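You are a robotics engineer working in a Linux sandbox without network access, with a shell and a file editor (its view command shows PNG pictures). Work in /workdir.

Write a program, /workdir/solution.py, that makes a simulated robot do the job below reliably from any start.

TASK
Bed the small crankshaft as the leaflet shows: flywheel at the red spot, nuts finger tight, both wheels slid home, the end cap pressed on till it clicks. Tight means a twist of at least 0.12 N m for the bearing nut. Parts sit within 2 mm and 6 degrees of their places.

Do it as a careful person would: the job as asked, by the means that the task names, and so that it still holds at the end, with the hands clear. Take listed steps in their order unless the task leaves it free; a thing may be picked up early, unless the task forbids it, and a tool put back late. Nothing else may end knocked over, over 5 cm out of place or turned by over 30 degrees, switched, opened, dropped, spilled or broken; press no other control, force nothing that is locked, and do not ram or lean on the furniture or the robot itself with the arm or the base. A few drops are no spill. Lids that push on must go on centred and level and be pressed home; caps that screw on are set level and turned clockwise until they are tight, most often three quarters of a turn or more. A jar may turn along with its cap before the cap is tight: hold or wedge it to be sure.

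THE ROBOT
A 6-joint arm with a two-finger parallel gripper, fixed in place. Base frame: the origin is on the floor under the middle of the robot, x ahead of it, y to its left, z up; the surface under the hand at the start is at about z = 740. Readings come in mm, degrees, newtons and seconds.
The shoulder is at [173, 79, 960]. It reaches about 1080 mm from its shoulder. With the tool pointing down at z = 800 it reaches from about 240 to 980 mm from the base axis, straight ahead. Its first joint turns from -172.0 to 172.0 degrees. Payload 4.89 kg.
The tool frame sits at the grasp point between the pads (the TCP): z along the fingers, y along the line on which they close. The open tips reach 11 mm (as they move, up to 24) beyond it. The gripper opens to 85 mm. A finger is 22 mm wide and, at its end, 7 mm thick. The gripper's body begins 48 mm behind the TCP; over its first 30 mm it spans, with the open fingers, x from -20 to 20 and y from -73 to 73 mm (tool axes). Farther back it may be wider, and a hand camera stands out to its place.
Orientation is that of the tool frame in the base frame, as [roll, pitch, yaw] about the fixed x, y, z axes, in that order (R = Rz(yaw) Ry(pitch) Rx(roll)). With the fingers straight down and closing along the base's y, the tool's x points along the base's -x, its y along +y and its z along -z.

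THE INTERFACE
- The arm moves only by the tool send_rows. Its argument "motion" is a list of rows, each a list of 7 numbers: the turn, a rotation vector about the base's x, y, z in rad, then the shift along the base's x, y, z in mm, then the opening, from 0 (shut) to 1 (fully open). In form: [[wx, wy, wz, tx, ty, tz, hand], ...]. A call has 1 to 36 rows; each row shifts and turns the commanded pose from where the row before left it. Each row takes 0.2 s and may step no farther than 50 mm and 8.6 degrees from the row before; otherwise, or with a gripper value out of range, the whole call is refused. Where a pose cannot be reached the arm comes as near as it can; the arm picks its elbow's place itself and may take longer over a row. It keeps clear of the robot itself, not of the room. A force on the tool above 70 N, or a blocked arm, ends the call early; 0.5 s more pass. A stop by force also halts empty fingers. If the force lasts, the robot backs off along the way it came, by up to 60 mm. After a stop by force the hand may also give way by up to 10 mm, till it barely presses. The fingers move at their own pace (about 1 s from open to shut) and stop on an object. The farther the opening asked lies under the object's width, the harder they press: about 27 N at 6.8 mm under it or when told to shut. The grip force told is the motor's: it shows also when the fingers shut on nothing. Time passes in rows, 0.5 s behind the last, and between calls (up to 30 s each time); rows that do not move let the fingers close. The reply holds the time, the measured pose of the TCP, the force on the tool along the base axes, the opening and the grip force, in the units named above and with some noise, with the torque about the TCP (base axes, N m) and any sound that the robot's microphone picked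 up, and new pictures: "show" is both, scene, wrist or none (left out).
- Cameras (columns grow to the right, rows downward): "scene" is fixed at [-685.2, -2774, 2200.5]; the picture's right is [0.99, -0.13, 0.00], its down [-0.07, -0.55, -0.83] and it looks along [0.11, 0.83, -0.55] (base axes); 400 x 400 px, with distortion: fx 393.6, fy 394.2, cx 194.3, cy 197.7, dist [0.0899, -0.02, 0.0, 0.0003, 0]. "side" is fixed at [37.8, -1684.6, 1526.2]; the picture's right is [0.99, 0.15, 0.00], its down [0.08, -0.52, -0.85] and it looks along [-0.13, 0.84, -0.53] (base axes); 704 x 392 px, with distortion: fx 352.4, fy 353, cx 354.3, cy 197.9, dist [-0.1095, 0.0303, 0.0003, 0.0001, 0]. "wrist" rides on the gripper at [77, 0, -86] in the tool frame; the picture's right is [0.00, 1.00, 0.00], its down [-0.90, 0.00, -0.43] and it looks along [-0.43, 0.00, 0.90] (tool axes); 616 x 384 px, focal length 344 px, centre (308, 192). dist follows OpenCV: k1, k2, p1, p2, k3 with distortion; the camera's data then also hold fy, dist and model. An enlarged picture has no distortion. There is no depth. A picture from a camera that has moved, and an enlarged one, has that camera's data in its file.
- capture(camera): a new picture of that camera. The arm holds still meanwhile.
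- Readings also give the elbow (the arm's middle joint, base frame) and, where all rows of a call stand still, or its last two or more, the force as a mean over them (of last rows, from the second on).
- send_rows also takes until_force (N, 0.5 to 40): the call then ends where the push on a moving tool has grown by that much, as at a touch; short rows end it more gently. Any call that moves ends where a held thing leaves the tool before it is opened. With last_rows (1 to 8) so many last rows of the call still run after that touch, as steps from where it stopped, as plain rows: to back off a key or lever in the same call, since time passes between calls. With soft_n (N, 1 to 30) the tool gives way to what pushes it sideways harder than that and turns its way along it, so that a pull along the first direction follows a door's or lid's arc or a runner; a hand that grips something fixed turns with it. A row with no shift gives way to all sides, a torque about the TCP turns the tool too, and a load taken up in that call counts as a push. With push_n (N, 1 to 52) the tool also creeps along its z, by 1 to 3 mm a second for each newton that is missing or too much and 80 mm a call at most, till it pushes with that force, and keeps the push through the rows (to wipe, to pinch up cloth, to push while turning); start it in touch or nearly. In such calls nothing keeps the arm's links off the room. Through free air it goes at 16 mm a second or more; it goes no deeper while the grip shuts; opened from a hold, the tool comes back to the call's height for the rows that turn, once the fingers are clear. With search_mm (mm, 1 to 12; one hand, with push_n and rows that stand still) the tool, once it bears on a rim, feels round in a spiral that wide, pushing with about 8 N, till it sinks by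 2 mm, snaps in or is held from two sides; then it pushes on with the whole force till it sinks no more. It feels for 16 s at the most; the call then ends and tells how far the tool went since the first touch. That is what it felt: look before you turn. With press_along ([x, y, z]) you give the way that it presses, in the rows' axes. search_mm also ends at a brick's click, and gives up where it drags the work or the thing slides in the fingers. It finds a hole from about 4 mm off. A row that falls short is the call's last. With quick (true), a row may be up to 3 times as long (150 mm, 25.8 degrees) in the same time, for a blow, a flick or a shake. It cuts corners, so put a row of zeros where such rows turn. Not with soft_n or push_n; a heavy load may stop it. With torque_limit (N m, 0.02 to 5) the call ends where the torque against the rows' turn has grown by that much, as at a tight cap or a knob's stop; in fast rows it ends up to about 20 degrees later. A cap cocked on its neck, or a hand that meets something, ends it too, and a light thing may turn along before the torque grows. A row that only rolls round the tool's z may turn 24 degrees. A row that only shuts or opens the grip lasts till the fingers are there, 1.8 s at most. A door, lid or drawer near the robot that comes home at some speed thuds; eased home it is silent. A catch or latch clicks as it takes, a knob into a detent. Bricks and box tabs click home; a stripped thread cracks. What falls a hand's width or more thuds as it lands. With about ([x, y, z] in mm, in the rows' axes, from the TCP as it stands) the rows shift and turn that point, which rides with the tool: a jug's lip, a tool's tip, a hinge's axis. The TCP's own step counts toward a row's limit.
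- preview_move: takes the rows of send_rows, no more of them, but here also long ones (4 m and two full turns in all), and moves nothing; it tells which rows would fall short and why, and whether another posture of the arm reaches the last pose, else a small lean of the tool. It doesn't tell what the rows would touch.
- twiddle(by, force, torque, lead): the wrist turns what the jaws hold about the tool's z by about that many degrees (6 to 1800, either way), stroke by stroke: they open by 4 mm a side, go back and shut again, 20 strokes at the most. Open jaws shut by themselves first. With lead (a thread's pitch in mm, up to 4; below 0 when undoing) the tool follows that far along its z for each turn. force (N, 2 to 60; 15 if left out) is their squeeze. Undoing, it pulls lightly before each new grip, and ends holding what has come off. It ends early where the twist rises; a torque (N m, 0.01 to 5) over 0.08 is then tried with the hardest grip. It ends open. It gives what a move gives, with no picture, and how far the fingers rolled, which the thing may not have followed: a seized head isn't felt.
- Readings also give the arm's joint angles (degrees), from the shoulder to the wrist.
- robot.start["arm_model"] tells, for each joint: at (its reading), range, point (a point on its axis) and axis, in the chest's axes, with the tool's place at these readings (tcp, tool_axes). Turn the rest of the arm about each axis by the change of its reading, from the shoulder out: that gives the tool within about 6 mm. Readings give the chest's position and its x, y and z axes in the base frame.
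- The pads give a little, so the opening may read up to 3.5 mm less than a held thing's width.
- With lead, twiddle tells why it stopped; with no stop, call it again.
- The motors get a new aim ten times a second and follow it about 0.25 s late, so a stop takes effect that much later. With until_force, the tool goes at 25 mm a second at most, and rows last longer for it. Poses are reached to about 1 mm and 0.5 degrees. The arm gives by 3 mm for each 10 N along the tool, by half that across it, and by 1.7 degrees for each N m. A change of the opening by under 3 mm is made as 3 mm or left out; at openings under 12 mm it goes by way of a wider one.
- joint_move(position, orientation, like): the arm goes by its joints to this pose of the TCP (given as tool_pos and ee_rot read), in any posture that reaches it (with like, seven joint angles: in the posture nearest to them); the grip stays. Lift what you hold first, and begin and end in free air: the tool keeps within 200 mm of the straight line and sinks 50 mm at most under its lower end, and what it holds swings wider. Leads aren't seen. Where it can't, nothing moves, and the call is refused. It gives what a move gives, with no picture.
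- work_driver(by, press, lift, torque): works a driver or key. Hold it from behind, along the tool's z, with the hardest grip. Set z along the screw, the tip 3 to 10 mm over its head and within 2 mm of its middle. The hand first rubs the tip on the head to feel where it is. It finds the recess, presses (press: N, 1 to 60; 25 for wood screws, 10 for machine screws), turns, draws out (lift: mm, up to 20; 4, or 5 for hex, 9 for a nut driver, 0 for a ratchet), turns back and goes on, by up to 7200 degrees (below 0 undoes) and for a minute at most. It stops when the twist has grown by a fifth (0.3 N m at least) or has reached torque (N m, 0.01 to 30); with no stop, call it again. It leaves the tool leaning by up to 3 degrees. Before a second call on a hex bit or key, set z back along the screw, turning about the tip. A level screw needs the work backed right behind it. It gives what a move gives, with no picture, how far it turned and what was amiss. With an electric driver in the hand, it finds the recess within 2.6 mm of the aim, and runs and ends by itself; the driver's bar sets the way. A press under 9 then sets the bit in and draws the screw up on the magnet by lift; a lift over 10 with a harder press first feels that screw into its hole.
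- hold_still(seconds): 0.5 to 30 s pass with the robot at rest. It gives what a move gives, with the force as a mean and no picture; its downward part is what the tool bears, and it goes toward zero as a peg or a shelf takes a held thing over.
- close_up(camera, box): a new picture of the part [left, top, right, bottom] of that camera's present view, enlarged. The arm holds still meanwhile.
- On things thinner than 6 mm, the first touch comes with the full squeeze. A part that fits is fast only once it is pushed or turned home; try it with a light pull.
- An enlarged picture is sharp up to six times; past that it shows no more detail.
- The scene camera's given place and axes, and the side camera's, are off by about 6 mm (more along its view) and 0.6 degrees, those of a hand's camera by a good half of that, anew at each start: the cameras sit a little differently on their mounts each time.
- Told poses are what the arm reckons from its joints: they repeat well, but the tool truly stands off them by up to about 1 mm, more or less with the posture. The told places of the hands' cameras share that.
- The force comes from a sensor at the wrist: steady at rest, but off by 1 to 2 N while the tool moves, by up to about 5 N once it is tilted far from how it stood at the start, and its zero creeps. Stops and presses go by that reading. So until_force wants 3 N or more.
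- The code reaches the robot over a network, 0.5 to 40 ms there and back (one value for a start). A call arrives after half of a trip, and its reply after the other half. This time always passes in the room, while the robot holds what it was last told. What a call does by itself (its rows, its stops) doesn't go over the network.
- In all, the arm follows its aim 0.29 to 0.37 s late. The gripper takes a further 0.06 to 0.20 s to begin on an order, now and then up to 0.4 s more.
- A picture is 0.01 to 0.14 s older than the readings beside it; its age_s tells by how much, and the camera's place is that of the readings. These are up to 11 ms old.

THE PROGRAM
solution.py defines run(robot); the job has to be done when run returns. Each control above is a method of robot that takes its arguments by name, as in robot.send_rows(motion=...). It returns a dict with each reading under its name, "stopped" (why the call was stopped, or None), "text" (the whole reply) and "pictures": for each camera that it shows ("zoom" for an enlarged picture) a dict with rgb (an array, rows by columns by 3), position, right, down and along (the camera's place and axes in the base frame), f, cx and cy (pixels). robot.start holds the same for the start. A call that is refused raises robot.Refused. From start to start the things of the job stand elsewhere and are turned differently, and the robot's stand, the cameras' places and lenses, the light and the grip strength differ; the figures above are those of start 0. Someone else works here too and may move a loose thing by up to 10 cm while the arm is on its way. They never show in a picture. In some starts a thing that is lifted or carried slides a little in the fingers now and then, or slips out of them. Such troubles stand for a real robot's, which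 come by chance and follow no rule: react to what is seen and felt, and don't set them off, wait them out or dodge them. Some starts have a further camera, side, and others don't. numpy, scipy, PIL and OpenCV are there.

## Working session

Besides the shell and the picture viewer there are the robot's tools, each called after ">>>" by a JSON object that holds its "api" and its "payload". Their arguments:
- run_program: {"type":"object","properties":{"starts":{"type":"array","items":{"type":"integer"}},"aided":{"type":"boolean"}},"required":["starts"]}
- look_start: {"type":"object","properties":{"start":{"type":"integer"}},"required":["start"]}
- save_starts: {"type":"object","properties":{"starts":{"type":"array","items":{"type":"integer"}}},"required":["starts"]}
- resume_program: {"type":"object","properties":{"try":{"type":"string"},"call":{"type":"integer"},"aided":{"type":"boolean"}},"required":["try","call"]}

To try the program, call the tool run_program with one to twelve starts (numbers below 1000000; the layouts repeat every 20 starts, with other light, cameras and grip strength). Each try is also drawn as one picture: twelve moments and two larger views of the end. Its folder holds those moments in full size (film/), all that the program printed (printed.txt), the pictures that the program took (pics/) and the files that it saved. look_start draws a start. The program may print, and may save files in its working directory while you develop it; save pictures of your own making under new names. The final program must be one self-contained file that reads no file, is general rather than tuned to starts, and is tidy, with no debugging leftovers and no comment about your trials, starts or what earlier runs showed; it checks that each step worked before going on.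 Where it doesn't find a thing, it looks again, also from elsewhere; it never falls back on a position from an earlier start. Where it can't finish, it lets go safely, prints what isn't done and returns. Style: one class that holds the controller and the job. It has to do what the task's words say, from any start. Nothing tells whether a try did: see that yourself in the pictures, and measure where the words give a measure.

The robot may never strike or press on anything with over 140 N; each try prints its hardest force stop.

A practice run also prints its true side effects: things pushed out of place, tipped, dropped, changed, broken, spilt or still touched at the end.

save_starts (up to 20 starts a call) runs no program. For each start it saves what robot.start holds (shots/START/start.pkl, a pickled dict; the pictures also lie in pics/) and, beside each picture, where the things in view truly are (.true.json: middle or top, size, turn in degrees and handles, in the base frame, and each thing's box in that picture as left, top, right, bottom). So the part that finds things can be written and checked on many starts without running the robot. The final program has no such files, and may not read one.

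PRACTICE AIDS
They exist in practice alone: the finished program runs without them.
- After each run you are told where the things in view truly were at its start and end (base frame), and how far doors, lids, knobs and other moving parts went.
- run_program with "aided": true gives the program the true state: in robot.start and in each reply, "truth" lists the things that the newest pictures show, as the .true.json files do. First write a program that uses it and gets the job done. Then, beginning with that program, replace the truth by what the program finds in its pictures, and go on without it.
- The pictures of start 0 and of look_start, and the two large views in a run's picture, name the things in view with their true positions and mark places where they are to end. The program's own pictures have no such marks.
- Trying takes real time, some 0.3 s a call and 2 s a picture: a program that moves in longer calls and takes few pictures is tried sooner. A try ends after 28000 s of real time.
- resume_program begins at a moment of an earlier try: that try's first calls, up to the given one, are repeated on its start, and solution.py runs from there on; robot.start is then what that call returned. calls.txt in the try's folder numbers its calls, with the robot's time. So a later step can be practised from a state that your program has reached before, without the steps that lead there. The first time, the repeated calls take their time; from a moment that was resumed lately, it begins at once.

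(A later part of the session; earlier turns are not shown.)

```bash
cd /workdir && cat src/b_arm.py src/c_map.py
```

```text
def camera_pose(shot):
    pose = frame(*shot['position'])
    pose[:3, :3] = Rotation.from_matrix(np.transpose([shot['right'], shot['down'], shot['along']])).as_matrix()
    return pose


# ---------------------------------------------------------------- the job

class CrankshaftFitter:
    """Finds the kit, keeps a model of what is on the table, and puts the parts together."""

    def __init__(self, robot):
        self.robot = robot
        self.reading = robot.start
        self.aim = self.tool()                   # the pose that the arm was last told
        self.opening = min(85.0, self.reading['width'])
        self.start_shot = robot.start['pictures']['wrist']
        self.told_mount = inv(self.aim) @ camera_pose(self.start_shot)
        self.mount = self.told_mount             # the camera's pose in the tool frame
        self.table = TABLE_Z
        self.table_tint = None
        self.base = None
        self.things = []
        self.free_spots = []
        self.held = None
        self.astray = None                       # a part that is not where it was, and where to seek it
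        self.failed = []                         # tool poses at which a grip has failed
        self.heard = ''

    # ---- moving

    def tool(self):
        return frame(*self.reading['tool_pos'], *self.reading['ee_rot'][::-1])

    def send(self, rows, **options):
        """Runs the rows; gives the reason if they were cut short."""
        for first in range(0, len(rows), 36):
            self.reading = self.robot.send_rows(motion=rows[first:first + 36], **options)
            self.heard += str(self.reading.get('heard') or '')
            if self.reading['stopped']:
                break
        return self.reading['stopped']

    def move(self, goal, step=40.0, settle=0, **options):
        """Goes straight to a pose; tells whether nothing stopped the arm."""
        distance, angle = way_between(self.aim, goal, None)
        poses = [self.aim] + way_between(self.aim, goal, int(max(distance / step, angle / 8)) + 1) + [goal] * settle
        stopped = self.send([[*np.radians(turn_between(a, b)).tolist(), *(b - a)[:3, 3].tolist(), self.opening / 85]
                             for a, b in zip(poses, poses[1:])], **options)
        short = norm((self.tool() - goal)[:3, 3]) > 12
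        self.aim = self.tool() if stopped or short else goal
        if self.held and self.reading['width'] < self.held.width - 5:
            gone = (self.tool() - poses[0])[:3, 3]
            self.lose(self.held, self.tool()[:3, 3] - gone * min(0.5, 60 / max(norm(gone), 1)))
        return not (stopped or short)

    def lose(self, part, point):
        self.forget(part)
        self.held, self.astray = None, (part.kind, point)

    def shift(self, by, **options):
        return self.move(moved(self.aim, by), **options)

    def set_opening(self, opening):
        self.opening = float(np.clip(opening, 0, 85))
        self.send([[0.0] * 6 + [self.opening / 85]])

    def cloud(self, around, radius, skip=()):
        """Points on everything near a place, thinned out away from it."""
        points = np.vstack([np.zeros((0, 3))] + [
            carry(thing.pose, thing.shape.skin) for thing in self.things
            if thing is not self.held and not any(thing is other for other in skip)
            and norm((thing.pose[:3, 3] - around)[:2]) < radius + thing.shape.size])
        points = points[norm((points - around)[:, :2], axis=1) < radius]
        grain = np.array([1, 5, 12])[np.digitize(norm(points - around, axis=1), (55, 170))]
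        return points[np.unique(np.c_[np.round(points / grain[:, None]), grain], axis=0, return_index=True)[1]]

    def room(self, tool, boxes, cloud):
        """The least gap between these boxes of the hand and the cloud or the table."""
        return min(lowest(tool, boxes) - self.table, arm_gap(tool, boxes, cloud, self.table))

    def bulk(self):
        """The boxes that the hand and what it holds take up."""
        if not self.held:
            return hand_boxes(self.opening)
        return np.vstack([hand_boxes(self.held.width), box_round(self.held, self.held.in_hand)])

    def travel(self, goal, settle=2):
        """Goes to a pose over the top of whatever is in the way."""
        middle, boxes = (self.aim + goal)[:3, 3] / 2, self.bulk()
        distance, angle = way_between(self.aim, goal, None)
        cloud = self.cloud(middle, distance / 2 + 350)
        wanted = min(18.0, self.room(self.aim, boxes, cloud) - 1, self.room(goal, boxes, cloud) - 1)
        for height in [None, *np.arange(min(self.aim[2, 3], goal[2, 3]), self.table + 420, 20)]:
            ends = [end if height is None else self.raised(end, height) for end in (self.aim, goal)]
            way = way_between(*ends, int(max(distance / 14, angle / 6)) + 1)
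            if all(self.room(pose, boxes, cloud) > (wanted if distance < 40 else 18) for pose in way):
                break
        for pose in (*ends, goal):
            if max(way_between(self.aim, pose, None)) > 0.05:
                last = max(way_between(pose, goal, None)) <= 0.05
                if not self.move(pose, settle=settle * last) and self.reading['stopped']:
                    self.shift(40 * Z)
                    return False
        return norm((self.tool() - goal)[:3, 3]) < 12

    def raised(self, tool, height):
        """The pose lifted to that height, and drawn in if the arm would not reach it there."""
        tool = moved(tool, Z * max(0, height - tool[2, 3]))
        inward = -unit((tool[:3, 3] - SHOULDER) * (1, 1, 0))
        while height > 0 and posture(tool).spare < 4 and norm(tool[:2, 3]) > 600:
            tool = moved(tool, 4 * inward)
        return tool

    # ---- looking

    def view_of(self, shot):
        tool = placed(camera_pose(shot) @ inv(self.told_mount), self.tool()[:3, 3])
        return Bag(image=cv2.GaussianBlur(np.float32(shot['rgb']), (0, 0), 0.7), maps=None, tool=tool,
                   pose=tool @ self.mount, f=shot['f'], centre=np.array([shot['cx'], shot['cy']]),
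                   hand=hand_things(tool, self.reading['width']))

    def picture(self, target=None, height=None):
        """A wrist picture; with a target, enlarged to show so many mm from top to bottom round it."""
        if target is None:
            return self.view_of(self.robot.capture(camera='wrist')['pictures']['wrist'])
        lens = self.start_shot
        size = np.array(lens['rgb'].shape[1::-1])
        seen = carry(inv(self.tool() @ self.mount), target)
        span = size * np.clip(height * lens['f'] / seen[2] / size[1], 0.25, 1)
        corner = (lens['f'] * seen[:2] / seen[2] + (lens['cx'], lens['cy']) - span / 2).clip(0, size - span)
        box = np.rint(np.r_[corner, corner + span]).astype(int).tolist()
        return self.view_of(self.robot.close_up(camera='wrist', box=box)['pictures']['zoom'])

    def viewpoint(self, target, distance, yaw, slant, above=10.0):
        """The tool pose that sees the target at a slant from upright, so far above the picture's middle."""
        tool = frame(yaw=yaw, pitch=CAMERA_TILT - above - slant) @ DOWN
        eye = target + distance * frame(yaw=yaw, pitch=-slant)[:3, 2]
        return placed(tool, eye - tool[:3, :3] @ self.mount[:3, 3])

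    def look_from(self, poses, target=None, height=None):
        """Takes a picture from the first of these poses that the arm can get to."""
        for pose in poses:
            if reachable(pose) and self.room(pose, self.bulk(), self.cloud(pose[:3, 3], 280)) > 15:
                if self.travel(pose):
                    return self.picture(target, height)
        return None

    # ---- finding the base

    def green_patch(self, view):
        """The middle of the largest green patch, if that is large enough for the base."""
        labels, count = ndimage.label(ndimage.binary_opening(tints(view.image)[..., 2] > 0.11, iterations=2))
        if not count:
            return None
        rows, columns = np.nonzero(labels == np.bincount(labels.ravel())[1:].argmax() + 1)
        points = on_level(view, np.c_[columns, rows], self.table + 30)
        area = (norm(points - view.pose[:3, 3], axis=1) ** 2).sum() / view.f ** 2
        return np.median(points, axis=0) if area > 4000 and norm(points.mean(0)[:2]) < 1000 else None

    def find_base(self):
        self.move(self.raised(self.aim, self.table + 400))
        for bearing in (0, -35, 35, -70, 70, -105, 105):
            self.move(frame(yaw=bearing) @ frame(480, 0, self.table + 450) @ DOWN, settle=2)
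            middle = self.green_patch(self.picture())
            for _ in range(2 if middle is not None else 0):
                view = self.look_from(self.viewpoint(middle, 390, heading(middle), slant) for slant in (10, 20, 0, 30))
                middle = view and self.green_patch(view)
                if middle is None:
                    break
                base = self.base_in(view, middle)
                if base:
                    return base
        raise RuntimeError('the base was not found')

    def base_in(self, view, middle):
        poses = [frame(*middle[:2], self.table, yaw) for yaw in range(0, 180, 3)]
        pose = sweep([view], SHAPES['base'], poses, 28, 2)[0][1]
        ends = [pose, pose @ frame(yaw=180)]
        greenness = [pick_pixels(tints(view.image)[..., 2], project(view, carry(end, RED_SPOT))) for end in ends]
        base = Bag(kind='base', shape=SHAPES['base'], pose=ends[int(np.argmin(greenness))], fitted=False)
        share = fit([view], base, (5, 5, 5, 0, 0, 3), reaches=(5, 4, 3, 2, 2))
        return base if share > 0.55 and min(greenness) < -0.15 else None

    def calibrate(self):
        """Fits the base's pose and the camera's mount together, from all round the base and from the pads."""
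        yaw, target = heading(self.base.pose[:2, 0]), carry(self.base.pose, (0, 0, 60))
        yaw = heading(target) + wrap(yaw - heading(target), 180)
        self.set_opening(60)
        views = []
        for turn, slant, distance in ((0, 20, 300), (-90, 20, 250), (0, 45, 280), (90, 20, 250), (40, 0, 240)):
            poses = (self.viewpoint(target, distance, yaw + turn * share, slant * share, 5)
                     for share in (1, 0.8, 0.6, 0.4))
            views.append(self.look_from(poses, target, 190))
        pads = self.picture(carry(self.tool(), (11, 0, 3)), 62)
        anchors = [(pads, Bag(shape=pad_shape(self.reading['width']), pose=pads.tool))]
        views = [view for view in views if view]
        share = fit(views, self.base, (10, 10, 10, 0, 0, 5), reaches=(8, 6, 4, 3, 2, 2, 1.5, 1.2, 1, 0.8, 0.6), anchors=anchors)
        self.mount = inv(pads.tool) @ pads.pose
        self.table = self.base.pose[2, 3]
        return share > 0.6

    def survey_views(self):
        """Pictures of the whole table round the base."""
        self.set_opening(85)
        yaw = heading(self.base.pose[:2, 0])
        yaw = heading(self.base.pose[:2, 3]) + wrap(yaw - heading(self.base.pose[:2, 3]), 180)
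        views = []
        for row, x in enumerate((-210, 0, 210)):
            for y in (-280, 0, 280)[::1 - 2 * (row % 2)]:
                target = carry(placed(frame(yaw=yaw), self.base.pose[:3, 3]), (x, y, 0))
                views.append(self.look_from(self.viewpoint(target, 410 / np.cos(np.radians(slant)), yaw, slant)
                                            for slant in (0, 8, -8, 16, -16, 24, -24, 32)))
        return [view for view in views if view]

    # ---- mapping the table

    def cover(self, views):
        """A grid on the table, where it shows something not yet known, and where it is bare."""
        xs, ys = np.meshgrid(np.arange(-380, 420, 2.0), np.arange(-560, 621, 2.0), indexing='ij')
        cells = carry(self.base.pose, np.stack([xs, ys, np.full(xs.shape, 9.5)], -1))
        seen, covered = np.zeros((2, *xs.shape))
        known = [thing for thing in self.things if thing is not self.held]
        for view in views:
            pixels = project(view, cells)
            shown = in_picture(view, pixels) & ~pick_pixels(silhouette(view, known + view.hand, 2.0), pixels)
            seen += shown
            covered += shown & pick_pixels(foreground(view, self.table_tint), pixels)
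        return cells, covered > 0.6 * seen, covered < 0.4 * seen

    def patches(self, views):
        """The points of each patch of the table that is covered by something not yet known."""
        cells, covered, _ = self.cover(views)
        labels, count = ndimage.label(ndimage.binary_opening(covered, np.ones((2, 2))), np.ones((3, 3)))
        sizes = np.bincount(labels.ravel(), minlength=count + 1)
        return [cells[labels == k] for k in range(1, count + 1) if sizes[k] >= 14]

    def add(self, kind, model, pose, **more):
        self.things.append(Bag(**{'kind': kind, 'shape': model, 'pose': pose, 'fitted': False, 'on_stand': False, **more}))
        return self.things[-1]

    def forget(self, thing):
        self.things = [other for other in self.things if other is not thing]

    def add_pillar(self, kind, points, height):
        middle = np.r_[points.mean(0)[:2], self.table]
        return self.add(kind, pillar_shape(points - middle, height), frame(*middle))

    def map_fixtures(self, views):
        """Finds the leaflet, the room's edge, the rack, and the parts that wait on stands."""
        self.table_tint = np.median(np.vstack([tints(v.image)[:200:4, ::4, 1:].reshape(-1, 2) for v in views]), 0)
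        self.map_leaflet(views)
        for patch in self.patches(views):
            if norm(np.ptp(patch, axis=0)) > 350 or norm(patch.mean(0) - self.base.pose[:3, 3]) > 520:
                for piece in np.unique(patch[:, :2] // 150, axis=0):
                    self.add_pillar('surroundings', patch[(patch[:, :2] // 150 == piece).all(1)],
                                    330 if norm(np.ptp(patch, axis=0)) > 350 else 60)
        for kind, (stand, height) in STANDS.items():
            pose = self.find_upright(views, joined(SHAPES[kind], stand), height)
            if pose is not None:
                self.add('stand', stand, pose.copy(), part=kind)
                self.add(kind, SHAPES[kind], pose, on_stand=True)
        pose = self.find_upright(views, SHAPES['rack'], 15.0)
        if pose is not None:
            self.add('rack', SHAPES['rack'], pose)
        cells, _, bare = self.cover(views)
        clear = ndimage.distance_transform_edt(np.pad(bare, 1))[1:-1, 1:-1] * 2 > 62
        self.free_spots = [np.r_[cell[:2], self.table] for cell in cells[::12, ::12][clear[::12, ::12]]]

    def map_leaflet(self, views):
        """Finds the leaflet by the straight edge that it turns to the base."""
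        for patch in self.patches(views):
            if len(patch) > 5000 and min(cv2.minAreaRect(np.float32(patch[:, :2]))[1]) > 80:
                facing = heading(patch.mean(0) - self.base.pose[:3, 3])
                fronts = []
                for yaw in facing + np.arange(-45, 45, 0.5):
                    local = carry(frame(yaw=-yaw), patch)
                    front = np.percentile(local[:, 0], 0.3)
                    fronts.append(((local[:, 0] < front + 8).sum(), yaw, front, local[local[:, 0] < front + 16, 1]))
                _, yaw, front, along = max(fronts, key=lambda each: each[0])
                ends = np.percentile(along, (0.3, 99.7))
                if 300 < np.ptp(ends) < 500:
                    self.add('leaflet', leaflet_shape(np.ptp(ends) + 6),
                             frame(yaw=yaw) @ frame(front, ends.mean(), self.table))

    def find_upright(self, views, model, height):
        """The pose of something that stands square to the base with its origin at that height."""
        points = np.vstack([np.zeros((0, 3)), *self.patches(views)])
        tiles, counts = np.unique(np.round(points[:, :2] / 50), axis=0, return_counts=True)
        for turn in (0, 180, 90, -90):
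            guesses = []
            for x, y in 50 * tiles[counts > 15]:
                pose = frame(x, y, self.table + height, heading(self.base.pose[:2, 0]) + turn)
                near = sorted((view for view in views if in_picture(view, project(view, pose[:3, 3]), 25)),
                              key=lambda view: norm(view.pose[:3, 3] - pose[:3, 3]))[:3]
                guesses += [(*sweep(near, model, [pose], 27, 1.5)[0], near)] if near else []
            best = None
            for _, pose, near in sorted(guesses, key=lambda guess: -guess[0])[:4]:
                thing = Bag(shape=model, pose=pose)
                share = fit(near, thing, (3, 3, 0.3, 0, 0, 1), self.things)
                if share > 0.62 and (best is None or share > best[0]):
                    best = share, thing.pose
            if best:
                return best[1]
        return None
```

```bash
cd /workdir && cat src/d_parts.py src/e_plan.py
```

```text
    # ---- finding the loose parts

    def look_at(self, points, height, best_slant=20):
        """A near picture of these points, from where the fewest of them are hidden."""
        target = points.mean(0)
        points = points[::len(points) // 60 + 1]
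        near = [(inv(thing.pose), thing.shape.faces) for thing in self.things if thing is not self.held
                and 1 < norm(thing.pose[:3, 3] - target) < 150 + thing.shape.size]
        options = []
        for yaw, slant, distance in itertools.product(range(0, 360, 30), (20, 5, 35, 50), (200, 250, 320)):
            pose = self.viewpoint(target, distance, yaw + heading(self.base.pose[:2, 0]), slant)
            if reachable(pose):
                eye = carry(pose, self.mount[:3, 3])
                hidden = np.any([screened(carry(back, points), carry(back, eye), faces) for back, faces in near]
                                + [np.zeros(len(points), bool)], axis=0)
                options.append((8 * hidden.mean() + abs(slant - best_slant) / 20 + distance / 100
                                + way_between(self.aim, pose, None)[1] / 200, pose))
        return self.look_from([pose for _, pose in sorted(options, key=lambda option: option[0])], target, height)

    def recognise(self, view, patch, level):
        """The part that best explains the picture at this patch, if any does."""
        radius = np.clip(norm(np.ptp(patch, axis=0)) / 3.5, 9, 30)
        missing = [kind for kind in RESTS if kind not in STANDS or self.lacks(kind)]
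        best, best_merit = None, 3
        for kind in missing:
            for turn, height, period in RESTS[kind]:
                yaws = np.arange(0, period or 1, min(8, 130 / SHAPES[kind].size))
                poses = [frame(*patch.mean(0)[:2], level + height, yaw) @ turn for yaw in yaws]
                for _, pose in sweep([view], SHAPES[kind], poses, radius, 1)[:3]:
                    part = Bag(kind=kind, shape=SHAPES[kind], pose=pose)
                    share = fit([view], part, (3, 3, 0.5, 0, 0, 6), self.things, (1.5, 1.2, 0.8, 0.8))
                    covered = pick_pixels(silhouette(view, [part], 1), project(view, patch)).mean()
                    worth = merit([view], part, self.things) * covered ** 3 if share > 0.55 else 0
                    if worth > best_merit:
                        best, best_merit = part, worth
        return best

    def map_parts(self, views):
        """Takes a near look at everything on the table that is not yet known."""
        patches = self.patches(views)
        while patches:
            patches.sort(key=lambda patch: -norm(patch.mean(0) - self.aim[:3, 3]))
            patch = patches.pop()
            size = norm(np.ptp(patch, axis=0))
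            view = self.look_at(patch, np.clip(size + 45, 75, 170)) if size < 260 else None
            if view is None:
                self.add_pillar('unknown', patch, 40)
            for _ in range(4 if view else 0):
                rest = [each for each in self.patches([view]) if len(each) > 22
                        and norm(each[:, None, :] - patch[::len(patch) // 40 + 1], axis=2).min() < 5]
                if not rest:
                    break
                part = self.recognise(view, max(rest, key=len), self.table)
                if part:
                    self.add(part.kind, part.shape, part.pose)
                else:
                    self.add_pillar('unknown', max(rest, key=len), 30)

    def lacks(self, kind):
        return sum(thing.kind == kind for thing in self.things) < COUNTS[kind]

    def find_again(self, kind, point):
        self.look_round(point)
        if self.lacks(kind):
            self.remap(self.survey_views())

    def look_round(self, point):
        """Brings the map up to date round a place where something may have been moved or dropped."""
        point, views = np.r_[point[:2], self.table], []
        self.set_opening(85)
        for turn in (-50, 50):
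            views.append(self.look_from(self.viewpoint(point, distance, heading(point) + turn * share, slant)
                                        for share in (1, 0.5) for distance in (380, 330) for slant in (15, 28, 0, -15)))
        self.remap([view for view in views if view])

    def remap(self, views):
        """Forgets the loose things that have gone from these pictures, and finds those that are new."""
        for thing in [thing for thing in self.things if thing.kind in (*TWINS, 'unknown') and not thing.fitted]:
            seen = bare = 0
            for view in views:
                others = [other for other in self.things if other is not thing] + view.hand
                spot = silhouette(view, [thing]) & ~silhouette(view, others)
                seen, bare = seen + spot.sum(), bare + (spot & ~foreground(view, self.table_tint)).sum()
            if seen > 100 and (bare > 0.7 * seen or thing.kind == 'unknown'):
                self.forget(thing)
        self.map_parts(views)

    # ---- choosing a grip

    def way_off(self, part, tool):
        """The direction in which a part is taken away."""
        return -part.pose[:3, :3] @ WAYS_ON.get(part.kind, -Z) if part.on_stand else -tool[:3, 2]

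    def grips(self, part):
        """Ways to close on the part as it lies: cost, tool pose, width and the opening to come with."""
        known = set()
        for grip, twin, side in itertools.product(GRIPS[part.kind], TWINS[part.kind], SIDES):
            axis, width, point, depth, cost = grip
            across, spot = side * (part.pose @ twin)[:3, :3] @ axis, carry(part.pose @ twin, point)
            name = tuple(np.round(np.r_[across, spot, depth, width], 2))
            if abs(across[2]) > 0.13 or name in known:
                continue
            known.add(name)
            down = unit(across * across[2] - Z)
            upright = frame(*spot)
            upright[:3, :3] = np.c_[np.cross(across, down), across, down]
            for lean in np.arange(-60, 61, 7.5):
                leaning = upright @ frame(pitch=lean) @ frame(z=depth - tip_length(width))
                lift = max(0, self.table + 1.5 - lowest(leaning, hand_boxes(width)))
                if lift < 9 and reachable(leaning):
                    blind = max(0, -leaning[:3, 0] @ self.way_off(part, leaning))
                    again = sum(norm(way_between(leaning, other, None)) < 12 for other in self.failed)
                    effort = cost + strain(leaning) + 3 * blind + 1.5 * again
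                    for aside, (margin, more) in itertools.product((0, -4, 4, -8, 8), ((12, 0), (8, 1.2), (5, 3))):
                        yield (effort + abs(aside) / 3 + more, moved(leaning, lift * Z + aside * upright[:3, 0]),
                               width, min(width + margin, 85))

    def gap_for(self, part, tool, width, opening, cloud):
        """How far the hand stays clear of the cloud, as it comes to the part and goes away with it."""
        hover, least = tool @ frame(z=-HOVER), 4.0
        way_in = [tool @ frame(z=-back) for back in (0, 8, 18, 35)] + [moved(hover, up * Z) for up in (0, 30, 60)]
        way_out = [moved(tool, far * self.way_off(part, tool)) for far in (0, 6, 14, 24, 36)]
        for pose, each in [(pose, opening) for pose in way_in] + [(pose, width) for pose in way_out]:
            least = min(least, arm_gap(pose, hand_boxes(each), cloud, self.table))
            if least < 0.8:
                return 0.0
        own, box = carry(part.pose, part.shape.skin), box_round(part, frame())
        if not reachable(hover, 2) or min(box_distance(carry(inv(pose), own), hand_boxes(opening)) for pose in way_in) < 1:
            return 0.0
        gaps = [box_distance(carry(inv(pose @ inv(tool) @ part.pose), cloud), box) for pose in way_out]
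        return least if part.on_stand or min(gaps) > min(gaps[0], 1.5) - 1 else 0.0

    def berth(self, in_hand, width, goals, cloud, way=-Z, entry=10.0, most_lean=48.0):
        """The best tool pose that brings a part so held to one of the goals, if there is one."""
        tools = [goal @ inv(in_hand) for goal in goals]
        tools = [tool for tool in tools if lean_of(tool) < most_lean and reachable(tool)
                 and reachable(moved(tool, -(entry + 12) * way), 2)]
        for tool in sorted(tools, key=strain):
            poses = [(moved(tool, -far * way), width) for far in np.arange(0, entry + 13, 9)]
            poses += [(tool @ frame(z=-back), width + RELEASE) for back in (0, 10, 25, 45)]
            if all(self.room(pose, hand_boxes(each), cloud) > 0.7 for pose, each in poses):
                return tool
        return None

    def berth_on_base(self, step, in_hand, width, base_pose, cloud):
        """The tool pose at which a part so held is let go on the base."""
        goal = base_pose @ moved(step.place, -step.early * step.way)
        if step.kind == 'nut' and norm(in_hand[:2, 3]) > 1.6:
            return None
        return self.berth(in_hand, width, [goal @ twin for twin in TWINS[step.kind]], cloud,
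                          base_pose[:3, :3] @ step.way, step.entry - step.early, step.most_lean)

    def berth_on_table(self, part, in_hand, width, rests, most_lean=62.0):
        """The tool pose at which a part so held is put down on a free spot, in one of these rests."""
        rests = [frame(z=height + 0.5) @ turn @ twin for turn, height, _ in rests for twin in TWINS[part.kind]]
        rests = [rest for rest in rests if lean_of(rest @ inv(in_hand)) < most_lean]
        spots = sorted(self.free_spots, key=lambda spot: norm(spot - part.pose[:3, 3]) + norm(spot - (580, 0, self.table)))
        for spot in spots[:30] if rests else ():
            cloud = self.cloud(spot, 400, [part])
            if norm(cloud - spot, axis=1).min(initial=99) > 58:
                goals = [frame(*spot, yaw) @ rest for yaw in range(0, 360, 45) for rest in rests]
                tool = self.berth(in_hand, width, goals, cloud, most_lean=most_lean)
                if tool is not None:
                    return tool
        return None

    def choose_grip(self, parts, fits):
        """The easiest grip on one of the parts for which fits(part, in_hand, width) holds."""
        options, best = [], Bag(part=None, cost=np.inf)
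        for part in parts:
            cloud, far = self.cloud(part.pose[:3, 3], 400, [part]), norm((part.pose - self.base.pose)[:3, 3])
            options += [(cost + far / 1000, part, cloud, *grip) for cost, *grip in self.grips(part)]
        for cost, part, cloud, tool, width, opening in sorted(options, key=lambda option: option[0]):
            if cost >= best.cost:
                break
            gap = self.gap_for(part, tool, width, opening, cloud)
            if gap and cost + 4 / gap - 1 < best.cost and fits(part, inv(tool) @ part.pose, width):
                best = Bag(part=part, cost=cost + 4 / gap - 1, in_hand=inv(tool) @ part.pose, width=width, opening=opening)
        return best if best.part else None

    def plan(self, step):
        """A grip that brings a part to its place; or one that brings it to a free spot, and how to lay it there."""
        parts = [thing for thing in self.things if thing.kind == step.kind and not thing.fitted]
        cloud = self.cloud(carry(self.base.pose, step.place[:3, 3]), 400, parts)
        for turns in sorted({quarter_turns(step, part.pose) for part in parts}):
            group = [part for part in parts if quarter_turns(step, part.pose) == turns]
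            grip = turns < 2 and self.choose_grip(group, lambda part, in_hand, width: self.berth_on_base(
                step, in_hand, width, self.base.pose, cloud) is not None)
            if grip:
                return grip, None
            for fewer, most_lean in ((1, 47), (0, 62), (1, 62)):
                rests = [rest for rest in RESTS.get(step.kind, ()) if quarter_turns(step, rest[0]) == turns - fewer]
                grip = rests and self.choose_grip(group, lambda part, in_hand, width: self.berth_on_table(
                    part, in_hand, width, rests, most_lean) is not None)
                if grip:
                    return grip, rests
        return None, None
```

```bash
cd /workdir && cat src/f_work.py dev/x3.py dev/rec.py dev/build.sh
```

```text
    # ---- taking and letting go

    def still_there(self, part):
        """Looks at the part from where the hand is, and corrects its pose."""
        view = self.picture(part.pose[:3, 3], np.clip(2.6 * part.shape.size, 60, 190))
        stand = [thing for thing in self.things if part.on_stand and thing.kind == 'stand' and thing.part == part.kind]
        seen = Bag(shape=joined(part.shape, stand[0].shape) if stand else part.shape, pose=part.pose)
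        others = [thing for thing in self.things if not any(thing is own for own in (part, *stand))]
        share = fit([view], seen, (1.5, 1.5, 0.3, 0, 0, 0.5 if stand else 3), others, (2, 1.2, 0.8, 0.8))
        if stand:
            seen.shape = part.shape
            way = part.pose[:3, :3] @ WAYS_ON.get(part.kind, Y)
            share = fit([view], seen, 0.2 + np.r_[np.abs(way), 0, 0, 0], others + stand, (1.2, 0.8))
        part.pose = seen.pose
        return share > 0.55

    def take(self, grip):
        """Tries to pick the part up."""
        part = grip.part
        self.set_opening(grip.opening)
        self.failed.append(part.pose @ inv(grip.in_hand))
        if not self.travel(part.pose @ inv(grip.in_hand) @ frame(z=-HOVER)):
            return
        if not self.still_there(part):
            self.lose(part, part.pose[:3, 3])
            return
        tool = part.pose @ inv(grip.in_hand)
        self.move(tool @ frame(z=-32))
        if self.move(tool, step=5, settle=2, until_force=8):
            self.set_opening(0)
            if -4 < self.reading['width'] - grip.width < 3.2:
                off = (inv(self.tool()) @ part.pose - grip.in_hand)[:3, 3] * (1, 0, 1)
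                part.in_hand, part.width, self.held = moved(grip.in_hand, off), grip.width, part
                self.shift((36 if part.on_stand else HOVER) * self.way_off(part, tool), step=12)
                part.on_stand = False
                self.failed.pop()
                return
            self.set_opening(grip.opening)
        self.move(tool @ frame(z=-HOVER))
        self.lose(part, part.pose[:3, 3])

    def let_go(self):
        part, self.held = self.held, None
        part.pose = self.tool() @ part.in_hand
        self.set_opening(part.width + RELEASE)
        self.aim = self.tool()
        self.move(self.aim @ frame(z=-45), step=15)

    def see_held(self):
        """Finds how the part sits in the fingers."""
        part, tool = self.held, self.tool()
        pose = tool @ part.in_hand
        view = self.picture(pose[:3, 3], np.clip(2.8 * part.shape.size, 55, 150))
        firm = Bag(shape=part.shape, pose=pose)
        fit([view], firm, (0.5, 0.2, 0.3, 0.1, 0.15, 0.1), reaches=(1.2, 0.8, 0.6), axes=tool)
        best, best_merit = firm, merit([view], firm) + 0.12 * support([view], firm)[1]
        turned = [placed(tool @ frame(pitch=turn) @ part.in_hand, pose[:3, 3]) for turn in range(-24, 25, 4)]
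        for _, guess in sweep([view], part.shape, turned, 12, 1, (tool[:3, 0], tool[:3, 2]))[:4]:
            slid = Bag(shape=part.shape, pose=guess)
            fit([view], slid, (3, 0.3, 3, 0.3, 4, 0.3), reaches=(1.5, 1.2, 0.8, 0.6), axes=tool)
            if merit([view], slid) > best_merit:
                best, best_merit = slid, merit([view], slid)
        part.in_hand = inv(tool) @ best.pose

    def put_aside(self, rests):
        """Puts the part in the hand down on a free spot of the table."""
        part = self.held
        self.see_held()
        tool = self.berth_on_table(part, part.in_hand, part.width, rests)
        if tool is None:
            tool = self.berth_on_table(part, part.in_hand, part.width, RESTS.get(part.kind, []))
        if tool is None:
            raise RuntimeError(f'there is no room to put the {part.kind} down')
        self.travel(moved(tool, 15 * Z))
        if self.held:
            self.move(moved(tool, -1.2 * Z), step=3, settle=1, until_force=5)
            self.let_go()
            part.pose = tool @ part.in_hand
            turn, height, _ = max(RESTS[part.kind], key=lambda rest: max(
                (rest[0] @ twin)[2, :3] @ part.pose[2, :3] for twin in TWINS[part.kind]))
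            twin = max(TWINS[part.kind], key=lambda twin: (part.pose @ twin)[2, :3] @ turn[2, :3])
            part.pose = frame(*part.pose[:2, 3], self.table + height, heading((part.pose @ twin @ inv(turn))[:2, 0])) @ turn

    def fetch(self, step):
        """Gets a part for the step into the hand, held so that it can go to its place."""
        for _ in range(8):
            if self.astray:
                astray, self.astray = self.astray, None
                self.find_again(*astray)
            grip, rests = self.plan(step)
            if grip is None:
                break
            self.take(grip)
            if self.held and rests:
                self.put_aside(rests)
            if self.held:
                return
        raise RuntimeError(f'no {step.kind} could be picked up')

    # ---- putting on

    def base_in_view(self, view):
        """The base's pose as this picture shows it, which takes up the arm's error hereabouts."""
        on_base = [thing for thing in self.things if thing.fitted]
        held = [Bag(shape=self.held.shape, pose=view.tool @ self.held.in_hand)] if self.held else []
        seen = Bag(shape=self.base.shape, pose=self.base.pose)
        share = fit([view], seen, (0.6, 0.6, 0.4, 0, 0, 0.1), on_base + held, (1.5, 1.2, 0.8, 0.8))
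        return seen.pose if share > 0.5 else self.base.pose

    def reach(self, goal):
        """Goes to a pose near by, and takes up what the arm falls short of it."""
        self.move(goal, step=10, settle=2)
        for _ in range(2):
            miss = (goal - self.tool())[:3, 3]
            if 0.3 < norm(miss) < 4:
                self.shift(miss, settle=2)

    def offer(self, step):
        """Brings the part before its place and looks; gives the tool pose at which it is on, if there is one."""
        part, way = self.held, self.base.pose[:3, :3] @ step.way
        place = carry(self.base.pose, step.place[:3, 3])
        cloud = self.cloud(place, 400)
        tool = self.berth_on_base(step, part.in_hand, part.width, self.base.pose, cloud)
        if tool is None or not self.travel(moved(tool, -(step.entry - step.early + 16) * way)) or not self.held:
            return None
        self.see_held()
        base_pose = self.base_in_view(self.picture(place, 150))
        cloud = carry(base_pose @ inv(self.base.pose), cloud)
        return self.berth_on_base(step, part.in_hand, part.width, base_pose, cloud)

    def press(self, way, force, rows=5, **options):
        self.send([[0.0] * 6 + [self.opening / 85]] * rows, push_n=force, press_along=way.tolist(), **options)
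        self.aim = self.tool()

    def slide_on(self, step, tool):
        """Brings the part to the tool pose along the step's way, and feels about if it meets a rim."""
        way, entry = self.base.pose[:3, :3] @ step.way, step.entry - step.early
        self.reach(moved(tool, -(entry + 3) * way))
        self.shift((entry + 4.5) * way, step=2.5, settle=2, until_force=10)
        short = (tool - self.tool())[:3, 3] @ way
        if short > max(2.5, entry - 5) and self.held:
            self.press(way, 10, search_mm=3.5)
            short = (tool - self.tool())[:3, 3] @ way
        return bool(self.held) and short < max(2.5, entry - 5)

    def tighten(self):
        """Runs the nut down its stud till it is finger tight."""
        part, self.held = self.held, None
        for _ in range(6):
            self.reading = self.robot.twiddle(by=1800, force=15, torque=NUT_TORQUE, lead=1.25)
            if 'torque asked' in str(self.reading['stopped']):
                break
        self.aim, self.opening = self.tool(), self.reading['width']
        self.shift(45 * Z, step=15)
        return 'torque asked' in str(self.reading['stopped'])

    def push_flywheel(self):
        """Pushes the hub along the shaft to its shoulder, with a finger on either side of the shaft."""
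        self.set_opening(16)
        tool = self.base.pose @ frame(0, -92 - 10.5, SHAFT_Z, 90, -15) @ DOWN @ frame(z=5 - tip_length(16))
        way = self.base.pose[:3, 1]
        self.travel(moved(tool, -17 * way))
        self.shift(22 * way, step=2.5, settle=2, until_force=8)
        self.shift(-15 * way)

    def press_cap(self):
        self.heard = ''
        for _ in range(14):
            if 'snap' in self.heard or 'click' in self.heard or -np.array(self.reading['ft_force']) @ self.base.pose[:3, 1] > 50:
                break
            self.shift(2 * self.base.pose[:3, 1], settle=2)

    def inspect(self, step, part):
        """How far the part is seen to be short of its place; None if it is not seen there."""
        upright = step.way[2] != 0
        place = self.base.pose @ step.place
        part.pose = place
        view = self.look_at(carry(place, part.shape.skin), 120, 45 if upright else 5)
        place = self.base_in_view(view) @ step.place
        way = self.base.pose[:3, :3] @ step.way
        poses = [moved(place, -short * way) @ frame(yaw=yaw) for short in np.arange(-1, step.entry, 1.5)
                 for yaw in (range(0, 60, 6) if step.kind == 'nut' else (0,))]
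        best = None
        for _, pose in sweep([view], part.shape, poses, 0.5, 0.5)[:3]:
            seen = Bag(shape=part.shape, pose=pose)
            others = [thing for thing in self.things if thing is not part]
            share = fit([view], seen, np.r_[0.3 + 2 * np.abs(step.way), 1, 1, 3 if upright else 1], others, (1.2, 0.8, 0.8), self.base.pose)
            if share > 0.5 and (best is None or merit([view], seen, others) > best[0]):
                best = merit([view], seen, others), (place - seen.pose)[:3, 3] @ way, share, seen.pose
        return best

    def install(self, step):
        for _ in range(5):
            if not self.held:
                self.fetch(step)
            part = self.held
            tool = self.offer(step)
            if tool is None:
                if self.held:
                    self.put_aside([rest for rest in RESTS.get(step.kind, ()) if quarter_turns(step, rest[0]) == 0])
                continue
            if not self.slide_on(step, tool):
                self.move(moved(tool, -(step.entry - step.early + 16) * self.base.pose[:3, :3] @ step.way), step=5)
                continue
            if step.kind == 'nut':
                self.tighten()
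            else:
                if step.kind == 'end cap':
                    self.press_cap()
                self.let_go()
            part.fitted = True
            if step.kind == 'flywheel':
                part.pose = self.base.pose @ moved(step.place, -step.early * step.way)
                self.push_flywheel()
            self.inspect(step, part)
            return
        raise RuntimeError(f'the {step.kind} would not go on')

    def work(self):
        self.base = self.find_base()
        self.things.append(self.base)
        if not self.calibrate():
            raise RuntimeError('the base could not be measured')
        views = self.survey_views()
        self.map_fixtures(views)
        self.map_parts(views)
        for step in STEPS:
            self.install(step)
        self.travel(self.raised(self.aim, self.table + 300))


_log = open('log.txt', 'w')
import warnings; warnings.simplefilter('ignore')
def _show(T): return np.r_[T[:3,3], Rotation.from_matrix(T[:3,:3]).as_euler('xyz', degrees=True)[::-1]].round(1).tolist()
def _L(s, *a): print(f"[{s.robot._n}]", *a, file=_log, flush=True)
def _wrap(name):
    f = getattr(CrankshaftFitter, name)
    def g(s, *a, **k):
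        before = s.held.in_hand.copy() if s.held else None
        p0 = a[0].pose.copy() if name == 'still_there' else None
        old = list(s.things)
        r = f(s, *a, **k)
        B = inv(s.base.pose)
        if name == 'plan': _L(s, '== plan', a[0].kind, r[0] and (_show(B @ r[0].part.pose), 'cost %.1f' % r[0].cost, 'in_hand', _show(r[0].in_hand), r[0].opening), 'ASIDE' if r[1] else '')
        elif name == 'still_there': _L(s, name, r, _show(inv(p0) @ a[0].pose))
        elif name == 'see_held': _L(s, name, (s.held.in_hand - before)[:3,3].round(1), turn_between(before, s.held.in_hand).round(1), 'w', s.reading['width'])
        elif name == 'base_in_view': _L(s, name, _show(B @ r)[:4])
        elif name == 'slide_on': _L(s, name, r, 'off', (B[:3,:3] @ (s.tool() - a[1])[:3,3]).round(1), 'F', (B[:3,:3] @ s.reading['ft_force']).round(0), s.reading['stopped'])
        elif name == 'press': _L(s, name, s.reading['text'][:200].replace('\n', ' '))
        elif name == 'inspect': _L(s, name, r and ('short %.1f share %.2f' % r[1:3], _show(B @ r[3])))
        elif name == 'lose': _L(s, '!! lose', a[0].kind, carry(B, a[1]).round(), 'DROP' if before is not None else 'not held', s.reading['stopped'])
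        elif name == 'remap': _L(s, name, [(t.kind[:4], _show(B @ t.pose)) for t in s.things if not any(t is o for o in old)])
        elif name == 'look_round': pass
        elif name == 'offer': _L(s, name, r is not None and _show(B @ r))
        else: _L(s, name, r, s.reading['stopped'] or '', s.heard[-12:], _show(B @ s.tool())[:3])
        return r
    setattr(CrankshaftFitter, name, g)
for _n in 'plan still_there take see_held base_in_view offer slide_on press tighten push_flywheel press_cap inspect put_aside look_round remap lose'.split(): _wrap(_n)


def run(robot):
    s = CrankshaftFitter(robot)
    try:
        s.work()
    except RuntimeError as trouble:
        print('NOT DONE:', trouble)
    else:
        print('done')
    finally:
        print('drops', open('log.txt').read().count('DROP'), 'moved', open('log.txt').read().count('not held'))
        _pk.dump((s.mount, [(t.kind, t.pose, getattr(t, 'part', None), t.shape.solids) for t in s.things]), open('map.pk', 'wb'))


# ---- development recorder
import pickle as _pk, io as _io, traceback as _tb
class _Rec:
    def __init__(s, robot):
        s._r = robot; s.start = robot.start; s.Refused = robot.Refused; s._f = open('rec.pkl', 'wb'); s._n = 0
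        s._dump('start', {}, robot.start)
    def _dump(s, name, kw, r):
        r = dict(r)
        r['pictures'] = {k: {**p, 'rgb': cv2.imencode('.png', p['rgb'])[1].tobytes()} for k, p in (r.get('pictures') or {}).items() if k in ('wrist', 'zoom')}
        _pk.dump((name, kw, r), s._f); s._f.flush()
    def __getattr__(s, name):
        def call(**kw):
            r = getattr(s._r, name)(**kw); s._n += 1; s._dump(name, kw, r); return r
        return call
_run = run
def run(robot):
    try: _run(_Rec(robot))
    except Exception: print('CRASH', _tb.format_exc()[-1500:])
#!/bin/bash
cd /workdir; cat src/[a-z]_*.py > dev/core.py; cat dev/core.py $1 dev/rec.py > solution.py; python -c "import ast;ast.parse(open('solution.py').read())"
```

```bash
cd /workdir && sed -n 362,392p src/a_geom.py; ls runs | tail -15; cat dev/rp.py dev/calls.py dev/pics.py
```

```text
    *(step('oiler', frame(0, side * PEDESTAL_Y, PEDESTAL_TOP + 15), 9) for side in SIDES),
    step('flywheel', frame(0, -80, SHAFT_Z), 36, 10),
    step('end cap', frame(0, -103, SHAFT_Z), 11),
    step('pinion', frame(0, 80, SHAFT_Z), 30),
]
COUNTS = Counter(each.kind for each in STEPS)


def quarter_turns(step, pose):
    """By how many quarter turns a part that lies so has to be tipped over for this step."""
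    upward = max((step.place @ twin)[2, :3] @ pose[2, :3] for twin in TWINS[step.kind])
    return int(upward < 0.7) + int(upward < -0.7)


# ---------------------------------------------------------------- the hand

DOWN = frame(pitch=180)    # fingers down and closing along y, the camera on the robot's side
SHOULDER = np.array([60.0, 0.0, 960.0])    # where the arm's first two axes meet
CAMERA_TILT = 25.5
TABLE_Z = 740.0
HOVER = 55.0      # how far back from a grip the hand looks at the part
RELEASE = 8.0     # how much the fingers open to let go


def tip_length(opening):
    """How far the fingertips reach beyond the TCP."""
    return 24.1 - 57.15 * (1 - np.sqrt(1 - ((opening / 2 - 5.3) / 57.15) ** 2))


def hand_boxes(opening):
    """The gripper and the wrist as boxes in the tool frame: their least and greatest corners."""
019_start60
019_start63
020_start3
021_start62
021_start63
021_start64
021_start65
021_start66
021_start68
021_start70
021_start72
021_start74
021_start75
021_start78
021_start79
import sys,pickle,time,glob,os
_src=''.join(open(f).read() for f in sorted(glob.glob('/workdir/src/[a-z]_*.py')))
_f=f'/tmp/core_{os.getpid()}.py'; open(_f,'w').write(_src); exec(compile(_src,_f,'exec'))
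np.set_printoptions(precision=2,suppress=True,linewidth=170)
def recs(run):
    out=[]
    with open(glob.glob(f'/workdir/runs/*{run}/rec.pkl')[-1] if '/' not in run else run,'rb') as f:
        while True:
            try: out.append(pickle.load(f))
            except EOFError: return out
def dec(r):
    r=dict(r); r['pictures']={k:{**p,'rgb':cv2.imdecode(np.frombuffer(p['rgb'],np.uint8),1)} for k,p in r['pictures'].items()}; return r
class Fake:
    Refused=KeyError
    def __init__(s,run): s.R=recs(run); s.start=dec(s.R[0][2]); s.i=0
    def __getattr__(s,name):
        def call(**kw):
            s.i+=1
            if s.i>=len(s.R): raise EOFError('end of record')
            assert s.R[s.i][0]==name,(s.i,name,s.R[s.i][0]); return dec(s.R[s.i][2])
        return call
def allviews(s,R):
    """call number -> view, with the fitter's present mount"""
    out={}; keep=s.reading
    for i,(n,kw,r) in enumerate(R):
        if 'tool_pos' in r: s.reading=r
        if i and r['pictures']: v=s.view_of(list(dec(r)['pictures'].values())[0]); v.w=s.reading['width']; out[i]=v
    s.reading=keep
    return out
def draw(v,things,others=(),k=1,col=(0,0,255)):
    im=cv2.resize(np.uint8(v.image),None,fx=k,fy=k)
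    for t in things:
        o,px,n=visible_edges(v,t,others)
        for p in px: cv2.circle(im,tuple((((p+.5)*k-.5)*16).astype(int)),12,col,-1,cv2.LINE_AA,4)
    return im
def sheet(ims,f,cols=3):
    ims=list(ims)
    while len(ims)%cols: ims.append(ims[0]*0)
    cv2.imwrite(f,np.vstack([np.hstack(ims[i:i+cols]) for i in range(0,len(ims),cols)])[...,::-1])
def show(T): return np.r_[T[:3,3],Rotation.from_matrix(T[:3,:3]).as_euler('xyz',degrees=True)[::-1]]
RUNS=[os.path.basename(f) for f in sorted(glob.glob('/workdir/runs/01[456]_*'),key=lambda f:int(f.split('start')[1])%20)]
def loadmap(run):
    f=Fake(run); s=CrankshaftFitter(f); s.mount,T=pickle.load(open(f'/workdir/runs/{run}/map.pk','rb'))
    for kind,pose,part,solids in T:
        t=s.add(kind,STANDS[part][0] if kind=='stand' else SHAPES[kind] if kind in SHAPES else shape(solids,spacing=3 if kind=='unknown' else 5 if kind=='leaflet' else 12),pose)
        if kind in STANDS: t.on_stand=True
    s.base=s.things[0]; s.table=s.base.pose[2,3]; s.f=f
    return s
def nearest_view(V,t):
    return min(V,key=lambda v:norm(project(v,t.pose[:3,3])-np.array(v.image.shape[1::-1])/2))
def crop(im,v,t,k=1,r=110):
    c=((project(v,t.pose[:3,3])+.5)*k).astype(int); p=cv2.copyMakeBorder(im,r,r,r,r,cv2.BORDER_CONSTANT); return p[c[1]:c[1]+2*r,c[0]:c[0]+2*r]
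from rp import *
R=recs(sys.argv[1])
for i in range(int(sys.argv[2]),int(sys.argv[3])+1):
    n,kw,r=R[i]
    m=np.array(kw['motion']) if 'motion' in kw else None
    print(i,n,'' if m is None else f"{len(m)}r sum{m[:,3:6].sum(0).round(1)} turn{np.degrees(m[:,:3].sum(0)).round()} h{m[-1,6]*85:.0f}",{k:v for k,v in kw.items() if k not in('motion','camera')} or '',*(r.get(k) for k in('tool_pos','ft_force','width','gripper_force','heard','stopped') if r.get(k) is not None))
from rp import *
ims=[]
for a in sys.argv[2:]:
    run,ns=a.split(':'); R=recs(run)
    for n in ns.split(','):
        im=list(dec(R[int(n)][2])['pictures'].values())[0]['rgb'].copy(); im=cv2.resize(im,(616,384)); cv2.putText(im,f'{run} {n}',(5,15),0,.5,(0,255,255)); ims.append(im)
sheet(ims,'/workdir/dev/a.png',int(sys.argv[1]))
```

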